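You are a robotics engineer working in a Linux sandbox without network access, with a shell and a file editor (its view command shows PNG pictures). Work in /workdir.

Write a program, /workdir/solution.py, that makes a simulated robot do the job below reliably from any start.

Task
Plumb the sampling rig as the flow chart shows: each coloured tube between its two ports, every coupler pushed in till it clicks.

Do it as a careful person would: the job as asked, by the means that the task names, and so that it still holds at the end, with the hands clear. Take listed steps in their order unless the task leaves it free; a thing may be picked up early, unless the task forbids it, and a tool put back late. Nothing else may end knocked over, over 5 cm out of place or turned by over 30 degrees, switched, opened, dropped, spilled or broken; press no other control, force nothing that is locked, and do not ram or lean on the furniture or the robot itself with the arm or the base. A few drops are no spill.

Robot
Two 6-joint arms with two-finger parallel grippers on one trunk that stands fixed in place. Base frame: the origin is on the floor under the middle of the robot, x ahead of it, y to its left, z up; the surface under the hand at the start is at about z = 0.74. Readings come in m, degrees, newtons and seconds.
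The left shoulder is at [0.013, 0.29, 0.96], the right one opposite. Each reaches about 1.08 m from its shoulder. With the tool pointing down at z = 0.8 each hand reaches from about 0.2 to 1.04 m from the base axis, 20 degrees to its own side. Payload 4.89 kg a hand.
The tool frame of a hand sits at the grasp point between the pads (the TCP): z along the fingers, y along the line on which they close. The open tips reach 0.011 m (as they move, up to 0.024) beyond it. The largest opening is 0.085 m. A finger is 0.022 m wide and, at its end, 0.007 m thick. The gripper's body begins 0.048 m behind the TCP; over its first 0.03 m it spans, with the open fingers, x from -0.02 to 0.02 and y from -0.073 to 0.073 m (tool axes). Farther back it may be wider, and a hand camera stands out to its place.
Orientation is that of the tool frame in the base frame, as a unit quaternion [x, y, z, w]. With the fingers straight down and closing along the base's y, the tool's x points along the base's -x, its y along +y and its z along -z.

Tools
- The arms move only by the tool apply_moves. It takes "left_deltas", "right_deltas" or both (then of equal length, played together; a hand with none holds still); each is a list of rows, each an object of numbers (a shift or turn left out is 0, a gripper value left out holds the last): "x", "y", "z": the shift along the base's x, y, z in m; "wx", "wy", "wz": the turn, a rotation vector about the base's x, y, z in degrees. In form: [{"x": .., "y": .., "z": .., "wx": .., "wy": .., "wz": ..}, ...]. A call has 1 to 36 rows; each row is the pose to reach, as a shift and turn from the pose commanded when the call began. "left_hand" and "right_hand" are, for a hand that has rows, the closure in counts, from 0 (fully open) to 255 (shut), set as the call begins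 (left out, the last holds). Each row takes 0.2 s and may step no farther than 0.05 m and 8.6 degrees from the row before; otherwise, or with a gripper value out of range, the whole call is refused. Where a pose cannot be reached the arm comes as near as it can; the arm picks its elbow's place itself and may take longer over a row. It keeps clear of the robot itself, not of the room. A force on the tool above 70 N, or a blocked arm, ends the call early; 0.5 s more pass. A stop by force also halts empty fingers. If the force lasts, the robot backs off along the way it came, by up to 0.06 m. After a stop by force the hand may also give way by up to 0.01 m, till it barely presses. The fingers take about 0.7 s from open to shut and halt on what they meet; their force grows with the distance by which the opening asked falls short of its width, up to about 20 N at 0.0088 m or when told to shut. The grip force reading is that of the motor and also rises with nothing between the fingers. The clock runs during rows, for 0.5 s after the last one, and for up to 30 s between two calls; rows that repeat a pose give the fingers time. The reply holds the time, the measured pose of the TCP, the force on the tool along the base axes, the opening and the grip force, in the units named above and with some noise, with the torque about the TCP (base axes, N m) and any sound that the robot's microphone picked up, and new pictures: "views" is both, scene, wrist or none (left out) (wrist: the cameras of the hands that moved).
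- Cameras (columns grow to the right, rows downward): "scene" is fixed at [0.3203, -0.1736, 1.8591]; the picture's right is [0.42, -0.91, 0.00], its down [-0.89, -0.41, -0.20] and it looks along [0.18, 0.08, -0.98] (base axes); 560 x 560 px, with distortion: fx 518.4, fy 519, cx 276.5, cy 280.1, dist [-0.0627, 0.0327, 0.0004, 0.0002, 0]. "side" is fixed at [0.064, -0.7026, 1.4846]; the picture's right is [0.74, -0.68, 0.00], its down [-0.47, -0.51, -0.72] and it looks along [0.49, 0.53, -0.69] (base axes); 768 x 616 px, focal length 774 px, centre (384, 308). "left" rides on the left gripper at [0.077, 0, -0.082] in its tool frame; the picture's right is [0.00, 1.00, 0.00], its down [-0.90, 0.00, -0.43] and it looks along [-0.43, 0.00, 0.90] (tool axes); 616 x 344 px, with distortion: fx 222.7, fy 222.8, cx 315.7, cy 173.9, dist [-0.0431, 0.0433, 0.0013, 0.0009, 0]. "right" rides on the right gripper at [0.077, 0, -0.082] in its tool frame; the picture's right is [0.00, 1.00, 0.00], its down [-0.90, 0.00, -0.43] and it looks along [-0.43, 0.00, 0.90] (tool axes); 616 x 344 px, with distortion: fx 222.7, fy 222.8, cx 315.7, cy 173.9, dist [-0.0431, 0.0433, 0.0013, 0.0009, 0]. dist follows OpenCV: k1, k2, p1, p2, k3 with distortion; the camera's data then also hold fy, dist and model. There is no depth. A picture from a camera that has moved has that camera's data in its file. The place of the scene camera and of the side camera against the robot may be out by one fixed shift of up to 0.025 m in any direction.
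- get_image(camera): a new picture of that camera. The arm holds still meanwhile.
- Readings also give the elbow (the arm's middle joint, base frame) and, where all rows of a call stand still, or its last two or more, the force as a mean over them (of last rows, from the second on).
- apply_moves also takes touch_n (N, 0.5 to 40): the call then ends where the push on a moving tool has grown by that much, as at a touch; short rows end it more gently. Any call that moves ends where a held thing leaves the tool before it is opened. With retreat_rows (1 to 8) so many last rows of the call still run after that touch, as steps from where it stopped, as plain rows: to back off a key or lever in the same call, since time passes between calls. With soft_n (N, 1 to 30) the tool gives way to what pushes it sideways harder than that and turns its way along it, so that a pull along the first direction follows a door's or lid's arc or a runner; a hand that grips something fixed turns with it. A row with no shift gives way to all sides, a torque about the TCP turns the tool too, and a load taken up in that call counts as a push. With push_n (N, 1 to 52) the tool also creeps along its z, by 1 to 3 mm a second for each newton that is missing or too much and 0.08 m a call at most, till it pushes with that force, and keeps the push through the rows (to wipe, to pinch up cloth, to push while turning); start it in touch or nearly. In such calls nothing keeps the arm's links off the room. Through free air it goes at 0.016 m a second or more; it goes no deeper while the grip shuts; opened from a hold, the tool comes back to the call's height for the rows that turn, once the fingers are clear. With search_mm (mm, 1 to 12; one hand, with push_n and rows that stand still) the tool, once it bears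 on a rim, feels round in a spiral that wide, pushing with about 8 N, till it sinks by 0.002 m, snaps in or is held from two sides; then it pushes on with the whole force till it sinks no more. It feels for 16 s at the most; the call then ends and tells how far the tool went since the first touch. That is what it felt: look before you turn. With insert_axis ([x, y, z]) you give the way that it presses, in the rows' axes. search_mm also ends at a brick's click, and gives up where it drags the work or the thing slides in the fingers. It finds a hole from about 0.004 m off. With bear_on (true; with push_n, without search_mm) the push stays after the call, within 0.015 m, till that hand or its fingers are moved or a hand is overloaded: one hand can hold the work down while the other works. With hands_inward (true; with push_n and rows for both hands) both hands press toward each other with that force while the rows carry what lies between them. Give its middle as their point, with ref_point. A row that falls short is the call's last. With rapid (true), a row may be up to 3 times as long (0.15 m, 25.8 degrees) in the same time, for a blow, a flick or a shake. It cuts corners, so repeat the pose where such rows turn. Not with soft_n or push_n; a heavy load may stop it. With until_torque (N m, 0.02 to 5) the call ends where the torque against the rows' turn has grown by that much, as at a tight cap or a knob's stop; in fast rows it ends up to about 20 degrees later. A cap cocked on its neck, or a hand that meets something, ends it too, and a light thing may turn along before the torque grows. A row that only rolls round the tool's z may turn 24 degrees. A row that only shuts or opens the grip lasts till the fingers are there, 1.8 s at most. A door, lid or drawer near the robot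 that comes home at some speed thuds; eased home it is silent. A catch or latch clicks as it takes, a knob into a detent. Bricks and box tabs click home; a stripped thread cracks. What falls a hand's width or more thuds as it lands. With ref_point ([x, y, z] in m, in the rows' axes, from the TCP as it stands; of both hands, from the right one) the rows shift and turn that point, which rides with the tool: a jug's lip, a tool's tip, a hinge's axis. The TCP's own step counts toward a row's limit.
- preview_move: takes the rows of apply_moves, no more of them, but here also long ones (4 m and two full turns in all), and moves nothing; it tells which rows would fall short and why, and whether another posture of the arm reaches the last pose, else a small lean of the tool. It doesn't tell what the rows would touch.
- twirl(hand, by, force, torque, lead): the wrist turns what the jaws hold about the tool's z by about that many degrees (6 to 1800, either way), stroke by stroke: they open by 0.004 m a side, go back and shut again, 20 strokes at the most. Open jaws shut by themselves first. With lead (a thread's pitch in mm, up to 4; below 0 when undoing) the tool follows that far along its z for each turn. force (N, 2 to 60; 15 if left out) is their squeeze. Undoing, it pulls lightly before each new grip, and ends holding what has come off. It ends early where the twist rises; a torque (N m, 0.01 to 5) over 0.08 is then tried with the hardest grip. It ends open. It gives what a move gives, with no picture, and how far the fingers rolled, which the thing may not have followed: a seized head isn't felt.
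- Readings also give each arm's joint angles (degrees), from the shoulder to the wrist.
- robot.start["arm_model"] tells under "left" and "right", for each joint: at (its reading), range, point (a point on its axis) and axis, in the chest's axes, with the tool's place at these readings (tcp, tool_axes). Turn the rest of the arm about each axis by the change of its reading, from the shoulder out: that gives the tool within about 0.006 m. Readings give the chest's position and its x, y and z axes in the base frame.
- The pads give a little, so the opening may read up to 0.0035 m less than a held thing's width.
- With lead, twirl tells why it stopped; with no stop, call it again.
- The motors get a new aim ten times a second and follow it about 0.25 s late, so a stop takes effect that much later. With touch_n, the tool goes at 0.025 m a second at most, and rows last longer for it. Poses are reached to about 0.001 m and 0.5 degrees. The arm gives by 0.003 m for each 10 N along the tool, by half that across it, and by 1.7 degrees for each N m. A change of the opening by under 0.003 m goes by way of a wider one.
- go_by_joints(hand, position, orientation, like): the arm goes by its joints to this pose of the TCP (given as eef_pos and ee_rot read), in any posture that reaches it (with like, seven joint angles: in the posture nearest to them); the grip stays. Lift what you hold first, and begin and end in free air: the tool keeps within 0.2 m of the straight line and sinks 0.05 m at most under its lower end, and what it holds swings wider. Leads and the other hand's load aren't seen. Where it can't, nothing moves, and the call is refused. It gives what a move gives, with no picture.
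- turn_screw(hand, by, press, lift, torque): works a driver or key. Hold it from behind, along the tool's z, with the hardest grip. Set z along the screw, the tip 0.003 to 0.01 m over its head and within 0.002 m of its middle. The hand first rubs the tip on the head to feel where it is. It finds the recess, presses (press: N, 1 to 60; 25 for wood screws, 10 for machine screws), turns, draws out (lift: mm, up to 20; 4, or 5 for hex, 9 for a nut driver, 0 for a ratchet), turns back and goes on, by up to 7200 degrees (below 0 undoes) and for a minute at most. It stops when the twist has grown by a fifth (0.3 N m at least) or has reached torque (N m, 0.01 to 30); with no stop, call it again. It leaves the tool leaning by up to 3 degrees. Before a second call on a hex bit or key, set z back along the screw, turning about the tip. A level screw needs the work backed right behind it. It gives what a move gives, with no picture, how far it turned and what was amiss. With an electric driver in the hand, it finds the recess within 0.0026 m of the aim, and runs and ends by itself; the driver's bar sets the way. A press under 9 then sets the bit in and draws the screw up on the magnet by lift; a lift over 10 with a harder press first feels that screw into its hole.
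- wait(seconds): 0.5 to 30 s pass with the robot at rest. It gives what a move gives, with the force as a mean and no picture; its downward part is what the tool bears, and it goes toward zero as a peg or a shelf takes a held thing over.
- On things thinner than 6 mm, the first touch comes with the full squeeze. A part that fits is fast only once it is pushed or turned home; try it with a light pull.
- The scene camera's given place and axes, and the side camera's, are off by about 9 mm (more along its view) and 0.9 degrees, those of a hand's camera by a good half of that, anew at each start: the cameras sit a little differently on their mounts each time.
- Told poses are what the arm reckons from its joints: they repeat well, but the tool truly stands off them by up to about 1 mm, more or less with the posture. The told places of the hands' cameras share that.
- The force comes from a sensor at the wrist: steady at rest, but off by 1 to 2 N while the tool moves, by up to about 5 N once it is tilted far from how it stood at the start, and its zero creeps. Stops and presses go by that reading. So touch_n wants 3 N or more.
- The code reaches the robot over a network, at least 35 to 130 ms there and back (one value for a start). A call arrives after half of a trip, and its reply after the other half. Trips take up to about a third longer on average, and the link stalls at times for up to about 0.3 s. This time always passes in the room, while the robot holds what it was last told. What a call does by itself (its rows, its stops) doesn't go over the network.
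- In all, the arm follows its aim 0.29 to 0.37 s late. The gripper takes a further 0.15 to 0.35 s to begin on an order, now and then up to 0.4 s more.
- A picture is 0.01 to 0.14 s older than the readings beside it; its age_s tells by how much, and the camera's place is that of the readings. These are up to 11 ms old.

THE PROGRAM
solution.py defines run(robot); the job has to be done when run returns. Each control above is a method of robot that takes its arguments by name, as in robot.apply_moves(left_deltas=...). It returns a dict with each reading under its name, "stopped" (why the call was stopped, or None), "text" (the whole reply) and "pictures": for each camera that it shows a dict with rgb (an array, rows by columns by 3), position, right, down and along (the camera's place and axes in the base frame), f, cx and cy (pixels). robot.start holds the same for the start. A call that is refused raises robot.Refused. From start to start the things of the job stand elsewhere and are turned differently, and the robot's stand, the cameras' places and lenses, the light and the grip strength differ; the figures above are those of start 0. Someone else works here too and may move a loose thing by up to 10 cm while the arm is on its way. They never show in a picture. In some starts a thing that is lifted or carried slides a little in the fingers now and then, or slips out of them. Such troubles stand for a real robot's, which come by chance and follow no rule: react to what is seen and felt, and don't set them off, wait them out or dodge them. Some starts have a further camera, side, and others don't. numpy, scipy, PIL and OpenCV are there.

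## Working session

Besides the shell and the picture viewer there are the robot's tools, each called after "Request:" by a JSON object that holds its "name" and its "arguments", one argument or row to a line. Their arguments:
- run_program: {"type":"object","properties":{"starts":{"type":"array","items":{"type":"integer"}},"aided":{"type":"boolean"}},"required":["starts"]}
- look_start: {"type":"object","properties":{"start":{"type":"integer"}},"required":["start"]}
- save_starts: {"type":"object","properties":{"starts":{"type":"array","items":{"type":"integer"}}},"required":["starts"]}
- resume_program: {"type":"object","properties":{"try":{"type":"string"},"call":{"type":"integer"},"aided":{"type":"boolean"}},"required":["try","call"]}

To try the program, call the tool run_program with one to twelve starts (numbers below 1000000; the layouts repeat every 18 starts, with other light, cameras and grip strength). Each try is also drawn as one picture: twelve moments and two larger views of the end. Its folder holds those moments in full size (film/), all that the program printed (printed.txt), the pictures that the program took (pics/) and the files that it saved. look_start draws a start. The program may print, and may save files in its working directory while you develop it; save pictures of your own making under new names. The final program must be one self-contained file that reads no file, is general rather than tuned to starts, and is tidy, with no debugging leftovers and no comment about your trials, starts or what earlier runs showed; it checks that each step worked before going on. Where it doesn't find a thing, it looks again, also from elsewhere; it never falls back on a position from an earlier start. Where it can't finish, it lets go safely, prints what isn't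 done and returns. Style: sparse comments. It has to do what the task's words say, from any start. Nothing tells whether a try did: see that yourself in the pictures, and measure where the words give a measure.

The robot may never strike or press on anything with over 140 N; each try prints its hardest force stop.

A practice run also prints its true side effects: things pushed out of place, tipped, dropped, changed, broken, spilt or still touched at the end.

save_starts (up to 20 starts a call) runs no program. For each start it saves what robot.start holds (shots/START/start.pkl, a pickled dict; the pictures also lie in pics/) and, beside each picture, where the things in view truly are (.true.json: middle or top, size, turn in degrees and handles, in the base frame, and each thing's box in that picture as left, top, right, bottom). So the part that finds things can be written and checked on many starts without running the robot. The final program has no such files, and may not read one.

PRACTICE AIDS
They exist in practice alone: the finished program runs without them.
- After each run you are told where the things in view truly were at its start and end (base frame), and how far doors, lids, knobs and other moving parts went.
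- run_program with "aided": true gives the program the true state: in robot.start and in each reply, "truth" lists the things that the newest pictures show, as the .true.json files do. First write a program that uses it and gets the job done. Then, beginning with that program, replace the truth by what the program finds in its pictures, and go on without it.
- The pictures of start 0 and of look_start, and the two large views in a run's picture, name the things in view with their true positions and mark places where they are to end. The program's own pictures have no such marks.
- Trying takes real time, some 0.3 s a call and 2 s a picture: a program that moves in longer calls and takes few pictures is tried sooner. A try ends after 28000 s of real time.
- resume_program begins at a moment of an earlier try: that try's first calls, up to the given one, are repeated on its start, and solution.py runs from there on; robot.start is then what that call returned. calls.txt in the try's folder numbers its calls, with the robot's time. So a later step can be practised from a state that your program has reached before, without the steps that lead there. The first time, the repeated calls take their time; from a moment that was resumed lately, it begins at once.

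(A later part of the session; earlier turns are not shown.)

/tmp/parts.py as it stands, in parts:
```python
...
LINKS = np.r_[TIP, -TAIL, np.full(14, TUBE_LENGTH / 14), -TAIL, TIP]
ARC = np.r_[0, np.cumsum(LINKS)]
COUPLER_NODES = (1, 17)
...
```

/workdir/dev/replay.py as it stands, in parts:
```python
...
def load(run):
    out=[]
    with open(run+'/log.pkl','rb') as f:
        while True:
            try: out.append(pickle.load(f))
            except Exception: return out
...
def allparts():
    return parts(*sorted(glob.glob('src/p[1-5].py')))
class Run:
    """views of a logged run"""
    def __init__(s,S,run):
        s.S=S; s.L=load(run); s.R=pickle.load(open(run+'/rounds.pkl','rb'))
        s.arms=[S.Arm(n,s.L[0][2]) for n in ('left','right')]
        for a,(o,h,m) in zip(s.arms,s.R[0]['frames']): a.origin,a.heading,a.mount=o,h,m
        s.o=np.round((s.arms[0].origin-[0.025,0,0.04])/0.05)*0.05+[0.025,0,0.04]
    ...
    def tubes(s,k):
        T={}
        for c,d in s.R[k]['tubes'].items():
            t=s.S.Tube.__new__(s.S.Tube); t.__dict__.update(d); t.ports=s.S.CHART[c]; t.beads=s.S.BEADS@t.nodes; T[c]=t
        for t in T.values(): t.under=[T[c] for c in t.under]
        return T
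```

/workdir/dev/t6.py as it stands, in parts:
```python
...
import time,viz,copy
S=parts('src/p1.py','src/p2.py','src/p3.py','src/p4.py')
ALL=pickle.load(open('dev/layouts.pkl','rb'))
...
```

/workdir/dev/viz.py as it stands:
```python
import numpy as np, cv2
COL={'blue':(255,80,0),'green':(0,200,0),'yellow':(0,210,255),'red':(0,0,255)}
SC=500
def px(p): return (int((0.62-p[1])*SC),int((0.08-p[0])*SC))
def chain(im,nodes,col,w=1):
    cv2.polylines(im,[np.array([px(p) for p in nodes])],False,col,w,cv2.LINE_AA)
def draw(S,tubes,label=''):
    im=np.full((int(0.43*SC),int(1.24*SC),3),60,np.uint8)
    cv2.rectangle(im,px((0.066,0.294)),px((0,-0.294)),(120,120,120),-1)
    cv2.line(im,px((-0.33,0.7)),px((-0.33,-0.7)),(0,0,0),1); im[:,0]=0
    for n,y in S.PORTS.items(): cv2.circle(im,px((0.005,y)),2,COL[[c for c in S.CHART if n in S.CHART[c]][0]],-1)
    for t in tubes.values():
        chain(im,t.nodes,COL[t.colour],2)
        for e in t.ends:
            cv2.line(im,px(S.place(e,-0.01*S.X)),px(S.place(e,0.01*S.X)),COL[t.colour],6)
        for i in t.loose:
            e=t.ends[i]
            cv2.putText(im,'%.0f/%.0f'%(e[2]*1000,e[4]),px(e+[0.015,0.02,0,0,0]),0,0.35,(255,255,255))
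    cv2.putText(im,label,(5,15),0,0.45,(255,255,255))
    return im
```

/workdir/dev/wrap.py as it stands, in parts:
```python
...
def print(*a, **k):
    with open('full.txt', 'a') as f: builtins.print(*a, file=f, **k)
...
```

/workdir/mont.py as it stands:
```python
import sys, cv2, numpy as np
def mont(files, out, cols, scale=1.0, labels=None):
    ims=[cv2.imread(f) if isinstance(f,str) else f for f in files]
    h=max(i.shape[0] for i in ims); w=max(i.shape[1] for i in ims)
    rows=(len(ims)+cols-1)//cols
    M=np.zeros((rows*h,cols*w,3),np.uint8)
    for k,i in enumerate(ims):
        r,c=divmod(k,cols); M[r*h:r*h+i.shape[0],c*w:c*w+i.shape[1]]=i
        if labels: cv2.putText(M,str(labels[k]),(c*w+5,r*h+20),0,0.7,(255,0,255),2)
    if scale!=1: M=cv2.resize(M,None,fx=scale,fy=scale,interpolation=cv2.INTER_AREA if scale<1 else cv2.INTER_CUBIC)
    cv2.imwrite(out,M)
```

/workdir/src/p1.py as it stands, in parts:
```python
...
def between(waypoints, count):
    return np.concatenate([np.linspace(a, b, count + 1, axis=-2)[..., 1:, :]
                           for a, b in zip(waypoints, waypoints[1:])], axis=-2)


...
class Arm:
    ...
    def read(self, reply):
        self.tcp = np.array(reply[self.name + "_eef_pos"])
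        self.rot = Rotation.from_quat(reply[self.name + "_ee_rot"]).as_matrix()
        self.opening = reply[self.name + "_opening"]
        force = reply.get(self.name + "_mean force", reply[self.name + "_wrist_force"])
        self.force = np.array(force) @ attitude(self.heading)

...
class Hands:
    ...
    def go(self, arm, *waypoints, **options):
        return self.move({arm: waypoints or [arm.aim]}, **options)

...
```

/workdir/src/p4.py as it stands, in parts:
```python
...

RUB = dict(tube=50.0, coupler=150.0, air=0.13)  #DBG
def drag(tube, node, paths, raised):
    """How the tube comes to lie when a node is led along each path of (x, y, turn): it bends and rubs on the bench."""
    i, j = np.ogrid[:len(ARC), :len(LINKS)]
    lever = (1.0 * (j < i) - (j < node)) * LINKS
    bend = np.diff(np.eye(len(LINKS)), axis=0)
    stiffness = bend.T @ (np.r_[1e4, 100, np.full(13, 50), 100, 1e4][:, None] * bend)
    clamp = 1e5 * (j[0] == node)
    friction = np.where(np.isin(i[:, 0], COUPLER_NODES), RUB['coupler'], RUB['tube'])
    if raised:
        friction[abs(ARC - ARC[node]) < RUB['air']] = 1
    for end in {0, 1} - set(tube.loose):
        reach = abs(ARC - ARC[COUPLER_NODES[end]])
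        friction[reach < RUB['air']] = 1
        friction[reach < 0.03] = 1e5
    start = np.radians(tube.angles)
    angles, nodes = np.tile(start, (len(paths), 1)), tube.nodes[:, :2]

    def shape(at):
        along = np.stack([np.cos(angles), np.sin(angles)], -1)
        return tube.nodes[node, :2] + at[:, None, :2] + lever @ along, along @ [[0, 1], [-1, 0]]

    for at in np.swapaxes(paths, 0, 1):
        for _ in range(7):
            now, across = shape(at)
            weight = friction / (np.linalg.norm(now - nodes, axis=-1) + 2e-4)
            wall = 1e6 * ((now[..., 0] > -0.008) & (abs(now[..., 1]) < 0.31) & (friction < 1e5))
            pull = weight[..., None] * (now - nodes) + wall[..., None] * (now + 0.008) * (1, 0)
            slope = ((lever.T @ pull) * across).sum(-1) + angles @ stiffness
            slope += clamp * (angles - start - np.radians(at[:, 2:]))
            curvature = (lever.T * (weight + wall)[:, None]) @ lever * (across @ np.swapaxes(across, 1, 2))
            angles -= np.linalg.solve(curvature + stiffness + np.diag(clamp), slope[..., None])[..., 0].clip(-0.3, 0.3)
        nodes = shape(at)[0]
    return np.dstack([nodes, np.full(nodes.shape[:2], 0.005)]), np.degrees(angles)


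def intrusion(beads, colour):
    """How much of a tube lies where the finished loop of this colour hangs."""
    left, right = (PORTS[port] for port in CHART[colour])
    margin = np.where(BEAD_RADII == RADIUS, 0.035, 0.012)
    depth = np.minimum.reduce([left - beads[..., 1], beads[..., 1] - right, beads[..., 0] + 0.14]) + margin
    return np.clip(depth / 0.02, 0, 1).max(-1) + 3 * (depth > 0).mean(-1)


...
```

Request:
{"name": "run_program", "arguments": {
  "starts": [1,3,7,8,11,12,13,16],
  "aided": true
}}

```text
start 1: the program ran to its end; ended at 413 s after 274 calls; force stops 0; side effects: none; picture: runs/007_start1/film.png
truly, at the start (base frame, m): blue tube middle [0.441, 0.319, 0.743]; blue tube coupler middle [0.439, 0.482, 0.747], turned 8.0 degrees; blue tube coupler middle [0.456, 0.156, 0.747], turned 7.0 degrees; green tube middle [0.567, 0.359, 0.743]; green tube coupler middle [0.511, 0.512, 0.747], turned 26.0 degrees; green tube coupler middle [0.636, 0.211, 0.747], turned 26.0 degrees; yellow tube middle [0.579, -0.088, 0.743]; yellow tube coupler middle [0.512, 0.061, 0.747], turned 25.0 degrees; yellow tube coupler middle [0.633, -0.242, 0.747], turned 25.0 degrees; red tube middle [0.469, -0.18, 0.743]; red tube coupler middle [0.482, -0.017, 0.747], turned -3.0 degrees; red tube coupler middle [0.443, -0.341, 0.747], turned -3.0 degrees
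truly, at the end (base frame, m): blue tube middle [0.581, 0.287, 0.778]; blue tube coupler middle [0.664, 0.362, 0.785], turned 146.0 degrees; blue tube coupler middle [0.663, 0.21, 0.785], turned -87.0 degrees; green tube middle [0.579, 0.2, 0.775]; green tube coupler middle [0.663, 0.27, 0.785], turned -80.0 degrees; green tube coupler middle [0.663, 0.13, 0.785], turned -88.0 degrees; yellow tube middle [0.579, 0.0, 0.775]; yellow tube coupler middle [0.663, 0.07, 0.785], turned 73.0 degrees; yellow tube coupler middle [0.663, -0.07, 0.785], turned -84.0 degrees; red tube middle [0.58, -0.085, 0.778]; red tube coupler middle [0.663, -0.01, 0.785], turned 140.0 degrees; red tube coupler middle [0.663, -0.162, 0.785], turned 51.0 degrees
All four tubes are plugged in. rounds 10 failed 0 cpu 54

start 3: the program ran to its end; ended at 641 s after 436 calls; force stops 0; side effects: sr red tube a on the floor; sr red tube b on the floor; picture: runs/007_start3/film.png
truly, at the start (base frame, m): blue tube middle [0.564, 0.252, 0.743]; blue tube coupler middle [0.534, 0.413, 0.747], turned 18.0 degrees; blue tube coupler middle [0.606, 0.095, 0.747], turned 16.0 degrees; green tube middle [0.556, 0.141, 0.745]; green tube coupler middle [0.588, 0.301, 0.747], turned -99.0 degrees; green tube coupler middle [0.543, -0.021, 0.747], turned 8.0 degrees; yellow tube middle [0.621, -0.343, 0.743]; yellow tube coupler middle [0.596, -0.182, 0.747], turned 10.0 degrees; yellow tube coupler middle [0.628, -0.506, 0.747], turned 4.0 degrees; red tube middle [0.595, -0.394, 0.745]; red tube coupler middle [0.657, -0.243, 0.747], turned -114.0 degrees; red tube coupler middle [0.526, -0.542, 0.747], turned -12.0 degrees; flow chart middle [0.936, -0.172, 0.873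], turned -98.0 degrees
truly, at the end (base frame, m): blue tube middle [0.582, 0.136, 0.775]; blue tube coupler middle [0.663, 0.212, 0.785], turned -92.0 degrees; blue tube coupler middle [0.664, 0.06, 0.785], turned -96.0 degrees; green tube middle [0.579, 0.051, 0.778]; green tube coupler middle [0.663, 0.12, 0.785], turned 167.0 degrees; green tube coupler middle [0.664, -0.02, 0.785], turned -86.0 degrees; yellow tube middle [0.582, -0.145, 0.774]; yellow tube coupler middle [0.664, -0.08, 0.785], turned 3.0 degrees; yellow tube coupler middle [0.663, -0.22, 0.784], turned 149.0 degrees; red tube middle [0.236, -0.388, 0.005]; red tube coupler middle [0.106, -0.481, 0.008], turned 28.0 degrees; red tube coupler middle [0.328, -0.258, 0.008], turned 64.0 degrees; flow chart middle [0.936, -0.172, 0.873], turned -98.0 degrees
Not done: red tube to pump OUT, red tube to waste IN rounds 14 failed 3 cpu 174

start 7: the program ran to its end; ended at 493 s after 342 calls; force stops 0; side effects: none; picture: runs/007_start7/film.png
truly, at the start (base frame, m): blue tube middle [0.308, 0.155, 0.743]; blue tube coupler middle [0.335, 0.316, 0.747], turned -2.0 degrees; blue tube coupler middle [0.293, -0.008, 0.747], turned -4.0 degrees; green tube middle [0.478, 0.149, 0.743]; green tube coupler middle [0.455, 0.31, 0.747], turned 14.0 degrees; green tube coupler middle [0.514, -0.011, 0.747], turned 14.0 degrees; yellow tube middle [0.384, -0.2, 0.743]; yellow tube coupler middle [0.375, -0.037, 0.747], turned 4.0 degrees; yellow tube coupler middle [0.379, -0.363, 0.747], turned 4.0 degrees; red tube middle [0.43, -0.307, 0.743]; red tube coupler middle [0.481, -0.151, 0.747], turned -17.0 degrees; red tube coupler middle [0.367, -0.457, 0.747],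 turned -16.0 degrees; flow chart middle [0.847, 0.036, 0.873], turned -82.0 degrees; sealed tubing carton middle [0.925, 0.38, 0.77], turned -83.0 degrees
truly, at the end (base frame, m): blue tube middle [0.431, 0.137, 0.778]; blue tube coupler middle [0.513, 0.212, 0.785], turned -99.0 degrees; blue tube coupler middle [0.514, 0.06, 0.785], turned -16.0 degrees; green tube middle [0.43, 0.05, 0.775]; green tube coupler middle [0.514, 0.12, 0.785], turned -6.0 degrees; green tube coupler middle [0.513, -0.02, 0.785], turned -88.0 degrees; yellow tube middle [0.429, -0.15, 0.777]; yellow tube coupler middle [0.513, -0.08, 0.785], turned 43.0 degrees; yellow tube coupler middle [0.513, -0.22, 0.785], turned -1.0 degrees; red tube middle [0.432, -0.231, 0.774]; red tube coupler middle [0.513, -0.16, 0.785], turned 27.0 degrees; red tube coupler middle [0.512, -0.312, 0.784], turned -161.0 degrees
All four tubes are plugged in. rounds 13 failed 0 cpu 72

start 8: the program ran to its end; ended at 365 s after 254 calls; force stops 0; side effects: none; picture: runs/007_start8/film.png
truly, at the start (base frame, m): blue tube middle [0.527, 0.15, 0.743]; blue tube coupler middle [0.535, 0.313, 0.747], turned 4.0 degrees; blue tube coupler middle [0.531, -0.013, 0.747], turned 3.0 degrees; green tube middle [0.356, 0.055, 0.743]; green tube coupler middle [0.368, 0.218, 0.747], turned 2.0 degrees; green tube coupler middle [0.358, -0.108, 0.747], turned 2.0 degrees; yellow tube middle [0.381, -0.196, 0.743]; yellow tube coupler middle [0.377, -0.033, 0.747], turned 3.0 degrees; yellow tube coupler middle [0.372, -0.359, 0.747], turned 3.0 degrees; red tube middle [0.474, -0.32, 0.743]; red tube coupler middle [0.523, -0.164, 0.747], turned -16.0 degrees; red tube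 coupler middle [0.412, -0.471, 0.747], turned -16.0 degrees
truly, at the end (base frame, m): blue tube middle [0.531, 0.138, 0.775]; blue tube coupler middle [0.613, 0.212, 0.785], turned 68.0 degrees; blue tube coupler middle [0.614, 0.06, 0.785], turned -89.0 degrees; green tube middle [0.529, 0.05, 0.777]; green tube coupler middle [0.613, 0.12, 0.785], turned -106.0 degrees; green tube coupler middle [0.613, -0.02, 0.785], turned -79.0 degrees; yellow tube middle [0.529, -0.149, 0.778]; yellow tube coupler middle [0.614, -0.08, 0.785], turned -153.0 degrees; yellow tube coupler middle [0.613, -0.22, 0.785], turned 84.0 degrees; red tube middle [0.53, -0.236, 0.774]; red tube coupler middle [0.613, -0.16, 0.784], turned -19.0 degrees; red tube coupler middle [0.613, -0.312, 0.784], turned 172.0 degrees
All four tubes are plugged in. rounds 9 failed 0 cpu 47

start 11: the program ran to its end; ended at 628 s after 421 calls; force stops 0; side effects: none; picture: runs/007_start11/film.png
truly, at the start (base frame, m): blue tube middle [0.294, 0.193, 0.743]; blue tube coupler middle [0.298, 0.356, 0.747], turned 6.0 degrees; blue tube coupler middle [0.304, 0.03, 0.747], turned 5.0 degrees; green tube middle [0.456, 0.09, 0.743]; green tube coupler middle [0.441, 0.252, 0.747], turned 12.0 degrees; green tube coupler middle [0.485, -0.071, 0.747], turned 11.0 degrees; yellow tube middle [0.547, -0.126, 0.743]; yellow tube coupler middle [0.55, 0.037, 0.747], turned 0.0 degrees; yellow tube coupler middle [0.532, -0.288, 0.747], turned 0.0 degrees; red tube middle [0.336, -0.161, 0.743]; red tube coupler middle [0.35, 0.002, 0.747], turned -4.0 degrees; red tube coupler middle [0.308, -0.322, 0.747], turned -3.0 degrees
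truly, at the end (base frame, m): blue tube middle [0.481, 0.187, 0.778]; blue tube coupler middle [0.563, 0.262, 0.785], turned 97.0 degrees; blue tube coupler middle [0.564, 0.11, 0.785], turned -78.0 degrees; green tube middle [0.479, 0.101, 0.774]; green tube coupler middle [0.563, 0.17, 0.785], turned 175.0 degrees; green tube coupler middle [0.563, 0.03, 0.785], turned -90.0 degrees; yellow tube middle [0.48, -0.1, 0.777]; yellow tube coupler middle [0.563, -0.03, 0.785], turned 91.0 degrees; yellow tube coupler middle [0.563, -0.17, 0.785], turned 90.0 degrees; red tube middle [0.48, -0.187, 0.775]; red tube coupler middle [0.563, -0.11, 0.785], turned -99.0 degrees; red tube coupler middle [0.563, -0.262, 0.785], turned 64.0 degrees
All four tubes are plugged in. rounds 18 failed 6 cpu 118

start 12: the program ran to its end; ended at 545 s after 357 calls; force stops 0; side effects: none; picture: runs/007_start12/film.png
truly, at the start (base frame, m): blue tube middle [0.476, 0.356, 0.745]; blue tube coupler middle [0.459, 0.51, 0.747], turned 2.0 degrees; blue tube coupler middle [0.571, 0.235, 0.747], turned -35.0 degrees; green tube middle [0.496, 0.29, 0.743]; green tube coupler middle [0.538, 0.447, 0.747], turned -7.0 degrees; green tube coupler middle [0.473, 0.129, 0.747], turned -3.0 degrees; yellow tube middle [0.537, -0.189, 0.743]; yellow tube coupler middle [0.566, -0.029, 0.747], turned -9.0 degrees; yellow tube coupler middle [0.495, -0.347, 0.747], turned -9.0 degrees; red tube middle [0.432, -0.154, 0.743]; red tube coupler middle [0.421, 0.009, 0.747], turned 5.0 degrees; red tube coupler middle [0.429, -0.317, 0.747], turned 6.0 degrees
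truly, at the end (base frame, m): blue tube middle [0.531, 0.236, 0.778]; blue tube coupler middle [0.613, 0.312, 0.785], turned -154.0 degrees; blue tube coupler middle [0.613, 0.16, 0.785], turned 84.0 degrees; green tube middle [0.529, 0.15, 0.775]; green tube coupler middle [0.613, 0.22, 0.785], turned 6.0 degrees; green tube coupler middle [0.613, 0.08, 0.785], turned 57.0 degrees; yellow tube middle [0.528, -0.05, 0.775]; yellow tube coupler middle [0.613, 0.02, 0.785], turned -89.0 degrees; yellow tube coupler middle [0.612, -0.12, 0.785], turned 152.0 degrees; red tube middle [0.53, -0.135, 0.778]; red tube coupler middle [0.614, -0.06, 0.785], turned -157.0 degrees; red tube coupler middle [0.613, -0.212, 0.785], turned -90.0 degrees
All four tubes are plugged in. rounds 11 failed 1 cpu 78

start 13: the program ran to its end; ended at 410 s after 282 calls; force stops 0; side effects: none; picture: runs/007_start13/film.png
truly, at the start (base frame, m): blue tube middle [0.406, 0.057, 0.743]; blue tube coupler middle [0.416, 0.219, 0.747], turned 4.0 degrees; blue tube coupler middle [0.409, -0.106, 0.747], turned 2.0 degrees; green tube middle [0.61, 0.147, 0.743]; green tube coupler middle [0.571, 0.305, 0.747], turned 20.0 degrees; green tube coupler middle [0.662, -0.008, 0.747], turned 20.0 degrees; yellow tube middle [0.639, -0.28, 0.743]; yellow tube coupler middle [0.575, -0.13, 0.747], turned 27.0 degrees; yellow tube coupler middle [0.691, -0.435, 0.747], turned 25.0 degrees; red tube middle [0.568, -0.359, 0.744]; red tube coupler middle [0.621, -0.205, 0.752], turned 33.0 degrees; red tube coupler middle [0.505, -0.51, 0.747], turned -12.0 degrees
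truly, at the end (base frame, m): blue tube middle [0.581, 0.136, 0.778]; blue tube coupler middle [0.663, 0.212, 0.785], turned 113.0 degrees; blue tube coupler middle [0.664, 0.06, 0.785], turned -88.0 degrees; green tube middle [0.579, 0.052, 0.773]; green tube coupler middle [0.663, 0.12, 0.785], turned 101.0 degrees; green tube coupler middle [0.663, -0.02, 0.785], turned -91.0 degrees; yellow tube middle [0.755, -0.37, 0.747]; yellow tube coupler middle [0.607, -0.306, 0.748], turned -119.0 degrees; yellow tube coupler middle [0.907, -0.428, 0.747], turned 61.0 degrees; red tube middle [0.581, -0.236, 0.777]; red tube coupler middle [0.663, -0.16, 0.785], turned 104.0 degrees; red tube coupler middle [0.664, -0.312, 0.785], turned 78.0 degrees; flow chart middle [0.907, 0.024, 0.873], turned -102.0 degrees
Not done: yellow tube to meter OUT, yellow tube to pump IN rounds 10 failed 0 cpu 83

start 16: the program ran to its end; ended at 512 s after 350 calls; force stops 0; side effects: none; picture: runs/007_start16/film.png
truly, at the start (base frame, m): blue tube middle [0.481, 0.246, 0.743]; blue tube coupler middle [0.469, 0.409, 0.747], turned 11.0 degrees; blue tube coupler middle [0.506, 0.085, 0.747], turned 10.0 degrees; green tube middle [0.434, 0.164, 0.743]; green tube coupler middle [0.429, 0.327, 0.747], turned 8.0 degrees; green tube coupler middle [0.452, 0.002, 0.747], turned 8.0 degrees; yellow tube middle [0.569, -0.144, 0.743]; yellow tube coupler middle [0.515, 0.01, 0.747], turned 20.0 degrees; yellow tube coupler middle [0.61, -0.302, 0.747], turned 20.0 degrees; red tube middle [0.442, -0.245, 0.743]; red tube coupler middle [0.418, -0.083, 0.747], turned 10.0 degrees; red tube coupler middle [0.452, -0.408, 0.747], turned 10.0 degrees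; flow chart middle [0.896, -0.153, 0.873], turned -97.0 degrees
truly, at the end (base frame, m): blue tube middle [0.537, 0.152, 0.777]; blue tube coupler middle [0.613, 0.212, 0.785], turned 89.0 degrees; blue tube coupler middle [0.613, 0.06, 0.785], turned -89.0 degrees; green tube middle [0.432, -0.041, 0.745]; green tube coupler middle [0.301, 0.053, 0.734], turned 35.0 degrees; green tube coupler middle [0.575, -0.12, 0.747], turned -115.0 degrees; yellow tube middle [0.53, -0.15, 0.774]; yellow tube coupler middle [0.613, -0.08, 0.785], turned 90.0 degrees; yellow tube coupler middle [0.613, -0.22, 0.785], turned 90.0 degrees; red tube middle [0.53, -0.236, 0.778]; red tube coupler middle [0.613, -0.16, 0.785], turned 108.0 degrees; red tube coupler middle [0.613, -0.312, 0.785], turned -72.0 degrees; flow chart middle [0.896, -0.153, 0.873], turned -97.0 degrees
Not done: green tube to sensor OUT, green tube to meter IN rounds 12 failed 0 cpu 121
```

```bash
cd /workdir; cat > dev/story.py <<'E'
from replay import *
import viz
def path_of(S,m):
    g=m['grasp']
    if m['port']:
        w=[g]+m['way'][1:]+[m['way'][-1]+0.045*S.INWARD]; return (S.between(w,6)-g)[None][...,[0,1,3]]
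    return (S.between([g,m['way'][-1]],10)-g)[None][...,[0,1,3]]
def predict(S,t,m):
    p=path_of(S,m); skew=(m['grasp'][3]-t.angles[m['node']-1:m['node']+1].mean()+90)%180-90
    return S.drag(t,m['node'],p+(0,0,skew),bool(m['port']))[0][0]
if __name__=='__main__':
    S=allparts(); ims=[]
    for a in sys.argv[1:]:
        run,_,rng=a.partition(':'); R=Run(S,'runs/'+run)
        ks=range(len(R.R)) if not rng else [k-1 for p in rng.split(',') for k in range(int(p.split('-')[0]),int(p.split('-')[-1])+1)]
        for k in ks:
            T=R.tubes(k); m=R.R[k]['move']
            im=viz.draw(S,T,'%s r%d %s'%(run[9:],k+1,m and '%s %s n%d %s %.2f'%(m['arm'],m['tube'],m['node'],m['port'],m['cost'])))
            if m and len(m['way']):
                viz.chain(im,[m['grasp']]+list(m['way']),(255,255,255))
                if len(T[m['tube']].loose)==2 or not m['port']: viz.chain(im,predict(S,T[m['tube']],m),(255,0,255))
            ims.append(im)
    mont(ims,'v/a.png',3)
E
python dev/story.py 007_start3:1-7,12-13 007_start13:1-6 007_start16:4-12; grep -h -B6 FAILED runs/007_start{3,11,12}/full.txt | cut -c1-170 | grep -v "^--"
```

```text
  pull -0.0 [ 5.5 -1.9 -1.5]
  second look {'blue': [0.022, 0.017, 0.28], 'green': [0.024, 0.024, 0.28], 'yellow': [0.019, 0.28], 'red': [0.013, 0.11]}
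  second look {'blue': [0.021, 0.016, 0.28], 'green': [0.023, 0.024, 0.28], 'yellow': [0.019, 0.28], 'red': [0.012, 0.11]}
ROUND 3 #98 ('right', 'yellow', 17, 'pump IN', 0.0, [-0.166, -0.27, 0.007, -92.621, 15.019, 0.0])
  close [ 0.9  0.6  0.  -0.1  0. ] 0.012
   #102 t=151.7 stopped in row 9 (right hand): the force on the tool changed by as much as was asked; the commanded pose now lies on the row's line, as far along as t
  down [ 0.3  2.1  8.5 -0.1 -0.1 -0.2] [-0.4  0.2  0.6]  FAILED
  second look {'blue': [0.022, 0.017, 0.28], 'green': [0.026, 0.024, 0.28], 'yellow': [0.027, 0.28], 'red': [0.013, 0.11]}
  second look {'blue': [0.021, 0.017, 0.28], 'green': [0.022, 0.024, 0.28], 'yellow': [0.021, 0.28], 'red': [0.011, 0.11]}
ROUND 4 #124 ('right', 'yellow', 17, 'pump IN', 0.3, [-0.166, -0.27, 0.007, -92.454, 14.995, 0.0])
  close [ 0.8  0.7  0.  -0.3  0. ] 0.013
   #128 t=193.2 stopped in row 9 (right hand): the force on the tool changed by as much as was asked; the commanded pose now lies on the row's line, as far along as t
  down [ 0.7  1.5  8.1 -0.2  0.   0.3] [-0.5  0.3 -0.3]  FAILED
  second look {'blue': [0.021, 0.017, 0.28], 'green': [0.026, 0.024, 0.28], 'yellow': [0.022, 0.28], 'red': [0.01, 0.1]}
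  second look {'blue': [0.018, 0.021, 0.28], 'green': [0.023, 0.023, 0.28], 'yellow': [0.018, 0.28], 'red': [0.009, 0.1]}
ROUND 5 #150 ('right', 'yellow', 17, 'pump IN', 0.6, [-0.166, -0.269, 0.007, -92.035, 14.998, 0.0])
  close [ 1.   0.4  0.  -0.2  0. ] 0.011
   #154 t=233.4 stopped in row 9 (right hand): the force on the tool changed by as much as was asked; the commanded pose now lies on the row's line, as far along as t
  down [0.3 1.3 5.1 0.1 0.  0.2] [0.4 0.1 1.2]   #157 t=237.0 heard: thud, thud
  FAILED
cal right 17 0.03 0.37 [5.747e-01 3.000e-04 7.399e-01 1.970e-02] [-1.62 -3.88 -0.14 -0.12 -0.37 -0.97 -0.54  0.21 -0.03 -0.03]
ROUND 1 #31 ('right', 'green', 17, None, 0.33, [-0.09, -0.07, 0.007, -82.073, 0.0, 0.0])
  close [0.6 1.2 0.  0.  0. ] 0.011
  down [-0.4 -0.5  0.3 -0.1 -0.3 -0.2] [-0.2  0.4  0.3] shut 0.0139 [0.1 0.1 0.1]
ROUND 2 #50 ('right', 'yellow', 12, None, 2.4, [-0.032, -0.185, 0.009, 37.81, 30.0, 0.0])
   #54 t=67.7 stopped in row 9 (right hand): the force on the tool changed by as much as was asked; the commanded pose now lies on the row's line, as far along as t
  down [-1.1 -1.3  3.1  0.  -0.1  0.2] [-0.  -1.2  0.7]  FAILED
ROUND 3 #67 ('right', 'yellow', 12, None, 2.88, [-0.032, -0.184, 0.009, 37.842, 30.0, 0.0])
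   #71 t=92.9 stopped in row 9 (right hand): the force on the tool changed by as much as was asked; the commanded pose now lies on the row's line, as far along as t
  down [-1.4 -1.4  3.2  0.2 -0.1 -0.1] [ 0.3 -1.2  0.7]  FAILED
ROUND 4 #84 ('right', 'yellow', 12, None, 3.3, [-0.032, -0.184, 0.011, 38.253, 30.0, 0.0])
   #88 t=118.2 stopped in row 8 (right hand): the force on the tool changed by as much as was asked; the commanded pose now lies on the row's line, as far along as t
  down [-0.1 -0.3  1.7 -0.1  0.2 -0. ] [-0.3 -0.8  1.7] shut 0.0 [ 0.2 -0.8 -0.4]
  FAILED
ROUND 5 #103 ('right', 'yellow', 14, None, 2.43, [-0.037, -0.223, 0.009, 37.017, 30.0, 0.0])
   #107 t=147.6 stopped in row 9 (right hand): the force on the tool changed by as much as was asked; the commanded pose now lies on the row's line, as far along as t
  down [-1.1 -2.   3.1 -0.2  0.  -0.1] [-0.  -1.1  1.6]  FAILED
ROUND 6 #120 ('right', 'yellow', 14, None, 2.9, [-0.037, -0.223, 0.009, 36.95, 30.0, 0.0])
   #124 t=174.5 stopped in row 8 (right hand): the force on the tool changed by as much as was asked; the commanded pose now lies on the row's line, as far along as t
  down [-1.2 -1.8  2.8 -0.2  0.1 -0.1] [ 0.6 -1.2  2.5] shut 0.0 [ 0.7 -1.3  0.6]
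  FAILED
ROUND 7 #139 ('right', 'yellow', 12, None, 3.43, [-0.034, -0.182, 0.011, 40.379, 30.0, 0.0])
   #143 t=203.5 stopped in row 9 (right hand): the force on the tool changed by as much as was asked; the commanded pose now lies on the row's line, as far along as t
  down [-0.8 -1.7  1.8 -0.  -0.1  0.1] [-0.2 -0.8  1.1] shut 0.0 [ 0.4 -1.3 -0.5]
  FAILED
   #198 t=306.3 stopped in row 20 (left hand): the force on the tool changed by as much as was asked; the commanded pose now lies on the row's line, as far along as t
  push [18.4  0.3 -0.4  0.1 -0.1 -0.2] [-1.1  0.4  0.3]
  home -10.3 [-26.4   2.    7. ] False
  home -10.2 [-31.7   3.6   6.6] False
  home -10.0 [-36.8   2.1   8.2] False
  pull -5.7 [-0.2 -0.2  0.4]
  FAILED
```

View /workdir/v/a.png

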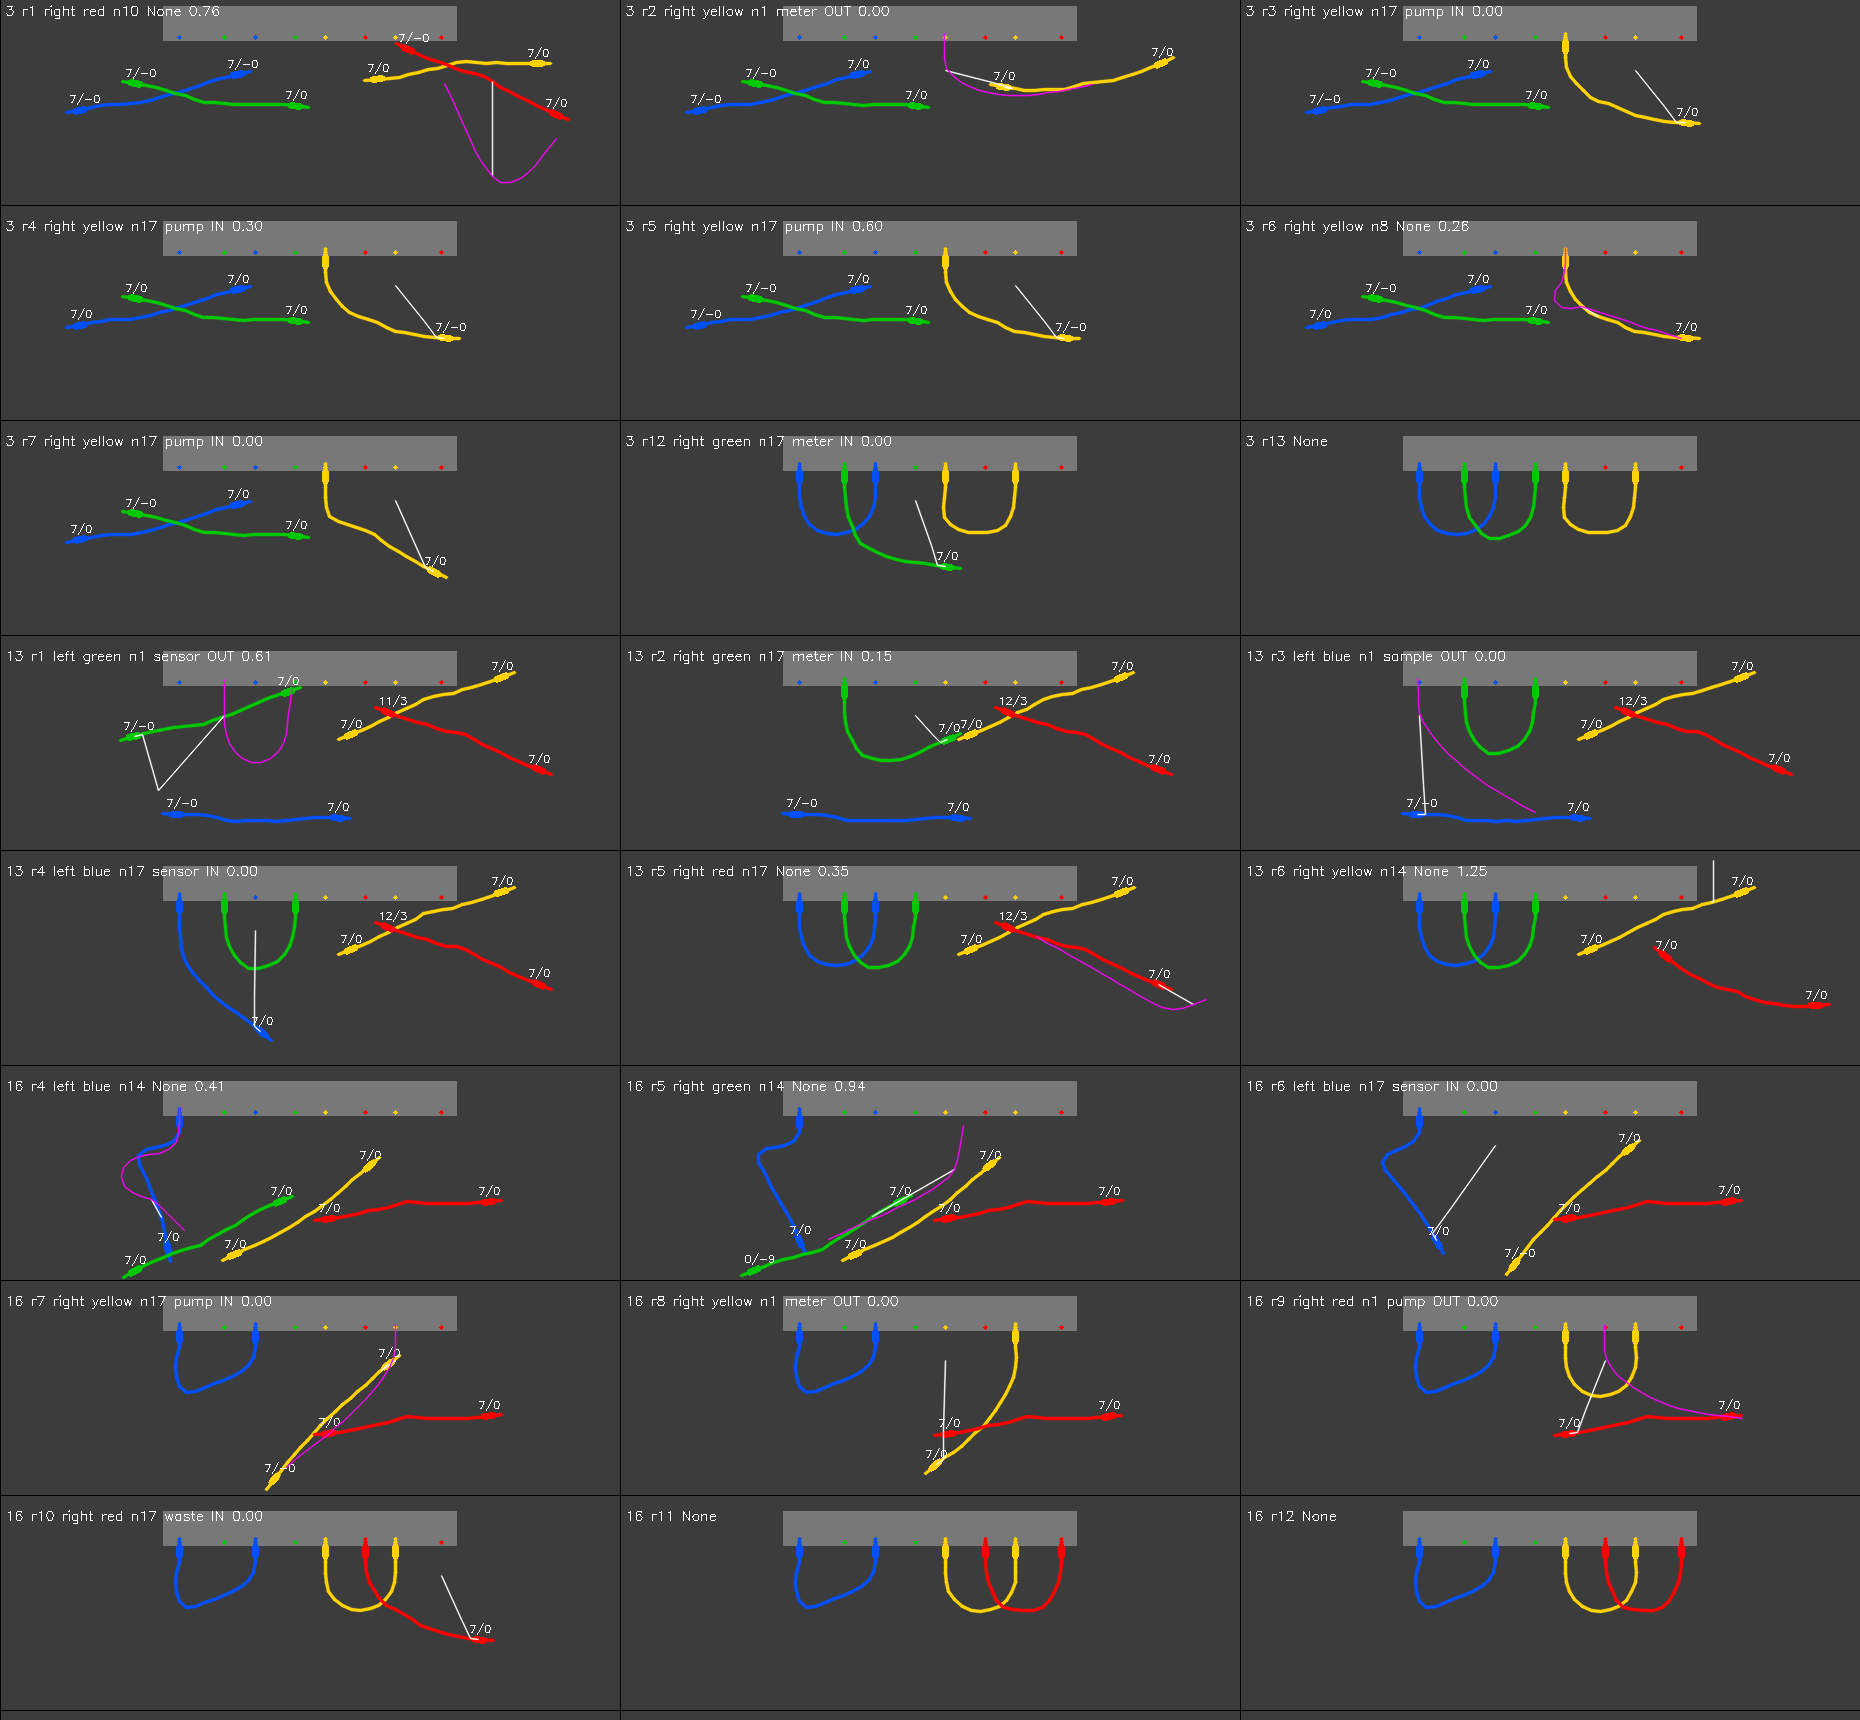

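```bash
cd /workdir && python - <<'E'
s=open('src/p4.py').read()
s=s.replace("RUB = dict(tube=50.0, coupler=150.0, air=0.13)","RUB = dict(tube=50.0, coupler=150.0, air=0.13, keep=0.0, it=7, low=0.0)")
s=s.replace("+ angles @ stiffness","+ (angles - RUB['keep'] * start) @ stiffness")
s=s.replace("for _ in range(7):","for _ in range(RUB['it']):")
s=s.replace("""    if raised:
        friction[abs(ARC - ARC[node]) < RUB['air']] = 1
""","""    friction[abs(ARC - ARC[node]) < (RUB['air'] if raised else RUB['low'])] = 1
""")
open('src/p4.py','w').write(s)
E
cat > dev/fit.py <<'E'
from replay import *
import story,itertools,viz
S=allparts(); D=[]
for run in sorted(glob.glob('runs/0*/rounds.pkl')):
    R=Run.__new__(Run); R.S=S; R.R=pickle.load(open(run,'rb')); txt=open(run.replace('rounds.pkl','full.txt')).read().split('ROUND ')[1:]
    for k in range(len(R.R)-1):
        m=R.R[k]['move']
        if not m or not len(m['way']) or 'FAILED' in txt[k]: continue
        a=R.tubes(k)[m['tube']]; b=R.tubes(k+1).get(m['tube'])
        if b is None or not b.loose: continue
        D.append((run[5:-11]+' r%d'%(k+1),a,m,b))
def errs():
    out=[]
    for _,a,m,b in D:
        p=story.predict(S,a,m)[:,:2]; out.append(min(np.linalg.norm(p-q[:,:2],axis=1).max() for q in (b.nodes,b.nodes[::-1])))
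    return np.array(out)
if __name__=='__main__':
    print(len(D)); res=[]
    for t,c,air,keep,it in itertools.product((3,8,16),(8,20,45),(0.0,0.1),(0,0.6,1),(7,)):
        S.RUB.update(tube=float(t),coupler=float(c),air=air,keep=keep,it=it); e=errs(); res.append((round(e.mean()*1e3,1),round(np.median(e)*1e3,1),round(e.max()*1e3),dict(S.RUB)))
    res.sort(key=lambda r:r[0])
    for r in res[:8]: print(r)
    S.RUB.update(res[0][3]); e=errs(); ims=[]
    for i in np.argsort(-e)[:12]:
        n,a,m,b=D[i]; im=viz.draw(S,{0:b},n+' %.0f'%(e[i]*1e3)); viz.chain(im,a.nodes,(150,150,150)); viz.chain(im,story.predict(S,a,m),(255,0,255)); viz.chain(im,[m['grasp']]+list(m['way']),(255,255,255)); ims.append(im)
    mont(ims,'v/a.png',3)
E
time python dev/fit.py
```

```text
54
(np.float64(35.9), np.float64(20.0), 246, {'tube': 8.0, 'coupler': 45.0, 'air': 0.1, 'keep': 0.6, 'it': 7, 'low': 0.0})
(np.float64(36.1), np.float64(20.0), 246, {'tube': 8.0, 'coupler': 45.0, 'air': 0.0, 'keep': 0.6, 'it': 7, 'low': 0.0})
(np.float64(37.1), np.float64(23.9), 217, {'tube': 8.0, 'coupler': 45.0, 'air': 0.1, 'keep': 0, 'it': 7, 'low': 0.0})
(np.float64(37.2), np.float64(23.7), 217, {'tube': 8.0, 'coupler': 45.0, 'air': 0.0, 'keep': 0, 'it': 7, 'low': 0.0})
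(np.float64(37.3), np.float64(17.9), 267, {'tube': 8.0, 'coupler': 45.0, 'air': 0.1, 'keep': 1, 'it': 7, 'low': 0.0})
(np.float64(37.5), np.float64(18.1), 267, {'tube': 8.0, 'coupler': 45.0, 'air': 0.0, 'keep': 1, 'it': 7, 'low': 0.0})
(np.float64(40.0), np.float64(17.8), 260, {'tube': 3.0, 'coupler': 45.0, 'air': 0.1, 'keep': 0.6, 'it': 7, 'low': 0.0})
(np.float64(40.1), np.float64(17.9), 260, {'tube': 3.0, 'coupler': 45.0, 'air': 0.0, 'keep': 0.6, 'it': 7, 'low': 0.0})
real	0m25.222s
user	0m24.479s
sys	0m0.095s
```

View /workdir/v/a.png

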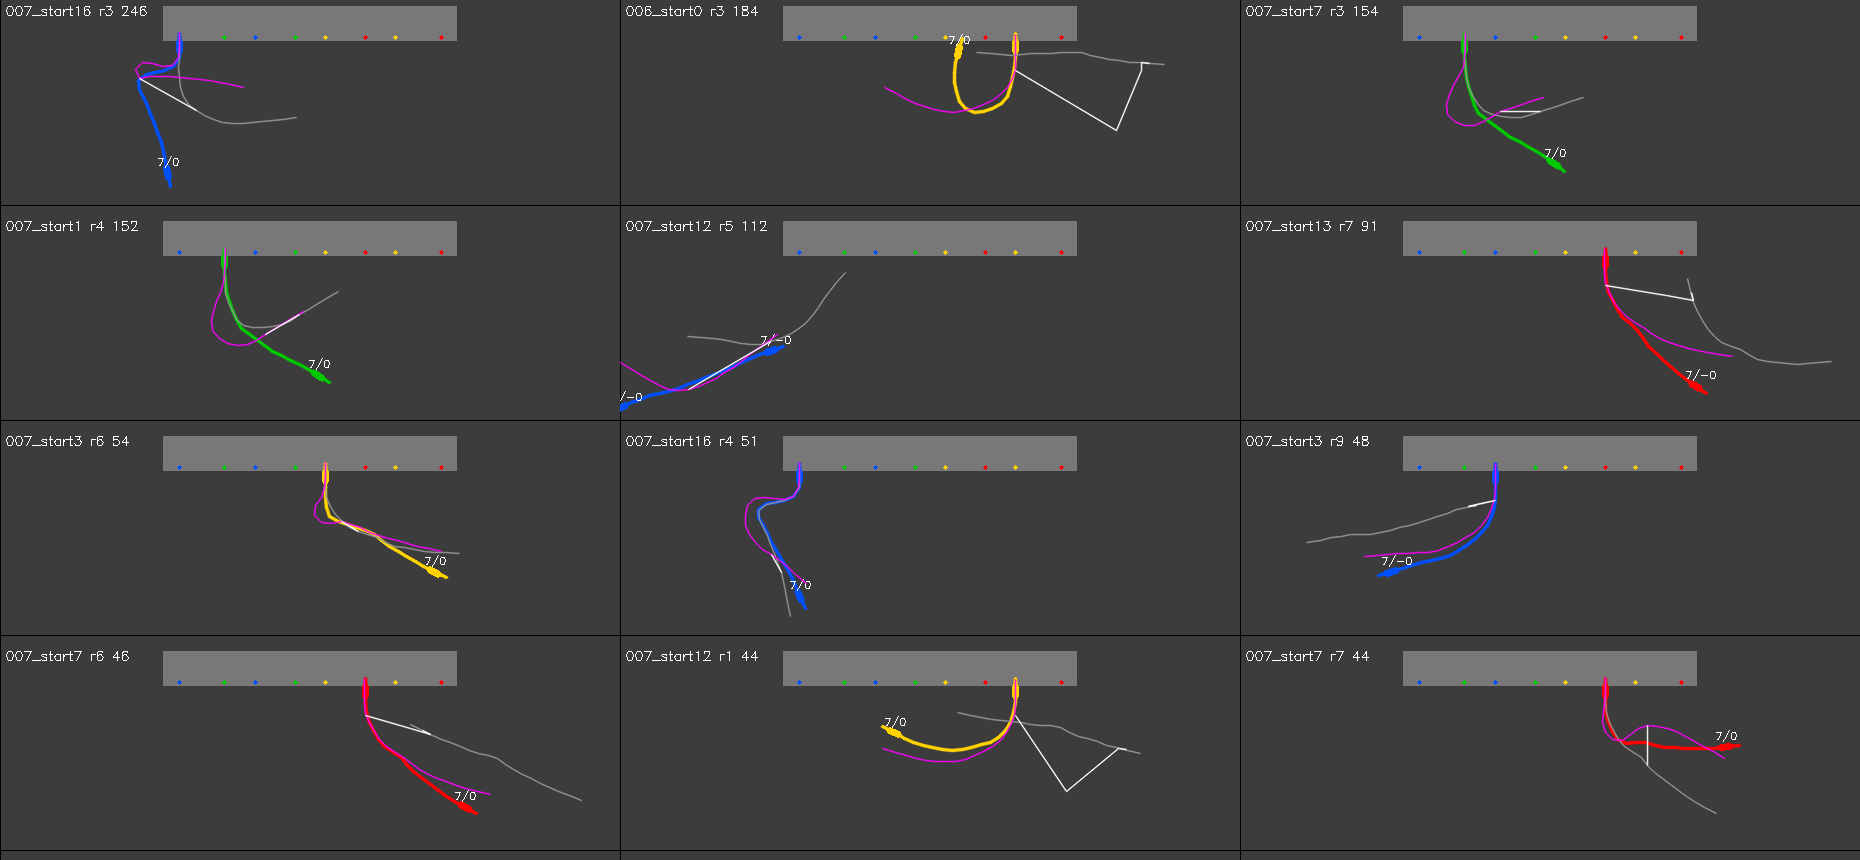

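```bash
cd /workdir && python - <<'E'
s=open('src/p4.py').read()
i=s.index('RUB = '); j=s.index('def intrusion')
s=s[:i]+'''RUB = dict(tube=6.0, coupler=45.0, air=0.1, keep=0.6, it=7, give=0.3, rel=4)  #DBG
def drag(tube, node, paths, plugged):
    """How the tube comes to lie when a node is led along each path of (x, y, turn), then plugged in or let go.

    The tube is a springy rod that rubs on the bench. Gives its nodes, its links' bearings and its sharpest bend.
    """
    i, j = np.ogrid[:len(ARC), :len(LINKS)]
    lever = (1.0 * (j < i) - (j < node)) * LINKS
    reach = np.c_[np.ones((len(ARC), 2)), lever]
    bend = np.diff(np.eye(2 + len(LINKS))[2:], axis=0)
    springs = np.r_[1e4, 100, np.full(13, 50), 100, 1e4]
    friction = np.where(np.isin(i[:, 0], COUPLER_NODES), RUB['coupler'], RUB['tube'])
    for end, coupler in enumerate(COUPLER_NODES):
        if end not in tube.loose or (plugged and coupler == node):
            friction[abs(ARC - ARC[coupler]) < RUB['air']] = 0.1
        if end not in tube.loose:
            friction[coupler - 1:coupler + 2] = 1e5
    start, held = np.r_[tube.nodes[node, :2], np.radians(tube.angles)], [0, 1, 2 + node]
    state, nodes, rest = np.tile(start, (len(paths), 1)), tube.nodes[:, :2], RUB['keep'] * bend @ start
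    sharpest = np.zeros(len(paths))

    def shape():
        along = np.stack([np.cos(state[:, 2:]), np.sin(state[:, 2:])], -1)
        ways = np.hstack([np.tile(np.eye(2), (len(state), 1, 1)), along @ [[0, 1], [-1, 0]]])
        return state[:, None, :2] + lever @ along, ways

    for step in range(paths.shape[1] + (0 if plugged else RUB['rel'])):
        stiffness = bend.T * springs @ bend
        if step < paths.shape[1]:
            state[:, held] = start[held] + paths[:, step] * (1, 1, np.pi / 180)
            stiffness[held, held] = 1e14
        for _ in range(RUB['it']):
            now, ways = shape()
            weight = friction / (np.linalg.norm(now - nodes, axis=-1) + 2e-4)
            wall = 1e6 * ((now[..., 0] > -0.006) & (abs(now[..., 1]) < 0.31) & (friction < 1e5))
            pull = weight[..., None] * (now - nodes) + wall[..., None] * (now + 0.005) * (1, 0)
            slope = ((reach.T @ pull) * ways).sum(-1) + (state @ bend.T - rest) * springs @ bend
            curvature = (reach.T * (weight + wall)[:, None]) @ reach * (ways @ np.swapaxes(ways, 1, 2)) + stiffness
            state -= np.linalg.solve(curvature, slope[..., None])[..., 0].clip(-0.3, 0.3)
        nodes, bends = shape()[0], state @ bend.T
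        rest = np.clip(rest, bends - RUB['give'], bends + RUB['give'])
        sharpest = np.maximum(sharpest, abs(bends).max(1))
    return np.dstack([nodes, np.full(nodes.shape[:2], 0.005)]), np.degrees(state[:, 2:]), np.degrees(sharpest)


'''+s[j:]
open('src/p4.py','w').write(s)
s=open('dev/fit.py').read()
i=s.index('    for t,c,air'); j=s.index('    res.sort')
s=s[:i]+'''    opts=dict(tube=(1.,2.,4.,6.,9.),coupler=(25.,32.,38.,45.,55.,70.),air=(0.03,0.1,0.16),keep=(0,0.3,0.6,0.8,1),give=(0.2,0.3,0.4,0.6,9),rel=(2,4,8),it=(5,7,12))
    for sweep in range(2):
        for key,vals in opts.items():
            sc=[]
            for v in vals:
                S.RUB[key]=v; e=errs(); sc.append(round(float(np.minimum(e,0.1).mean()*1e3),1)); res.append((sc[-1],round(np.median(e)*1e3,1),round(e.max()*1e3),dict(S.RUB)))
            S.RUB[key]=vals[int(np.argmin(sc))]
            if sweep: print(key,vals,sc)
'''+s[j:]
s=s.replace("res[:8]","res[:1]").replace("[:12]","[:9]").replace("v/a.png","v/b.png")
open('dev/fit.py','w').write(s)
E
python dev/fit.py; python dev/story.py 007_start16:1-3 007_start7:1-3,7 007_start1:3-4 007_start11:8-10
```

```text
54
tube (1.0, 2.0, 4.0, 6.0, 9.0) [30.1, 28.4, 28.1, 33.2, 36.4]
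coupler (25.0, 32.0, 38.0, 45.0, 55.0, 70.0) [48.6, 38.7, 34.5, 30.6, 28.1, 34.4]
air (0.03, 0.1, 0.16) [28.1, 29.1, 29.1]
keep (0, 0.3, 0.6, 0.8, 1) [32.8, 31.3, 29.5, 28.1, 28.1]
give (0.2, 0.3, 0.4, 0.6, 9) [31.9, 28.1, 28.2, 28.4, 28.4]
rel (2, 4, 8) [28.1, 28.2, 28.5]
it (5, 7, 12) [28.5, 28.2, 28.1]
(28.1, np.float64(13.0), 287, {'tube': 4.0, 'coupler': 55.0, 'air': 0.03, 'keep': 0.8, 'it': 12, 'give': 0.3, 'rel': 2})
```

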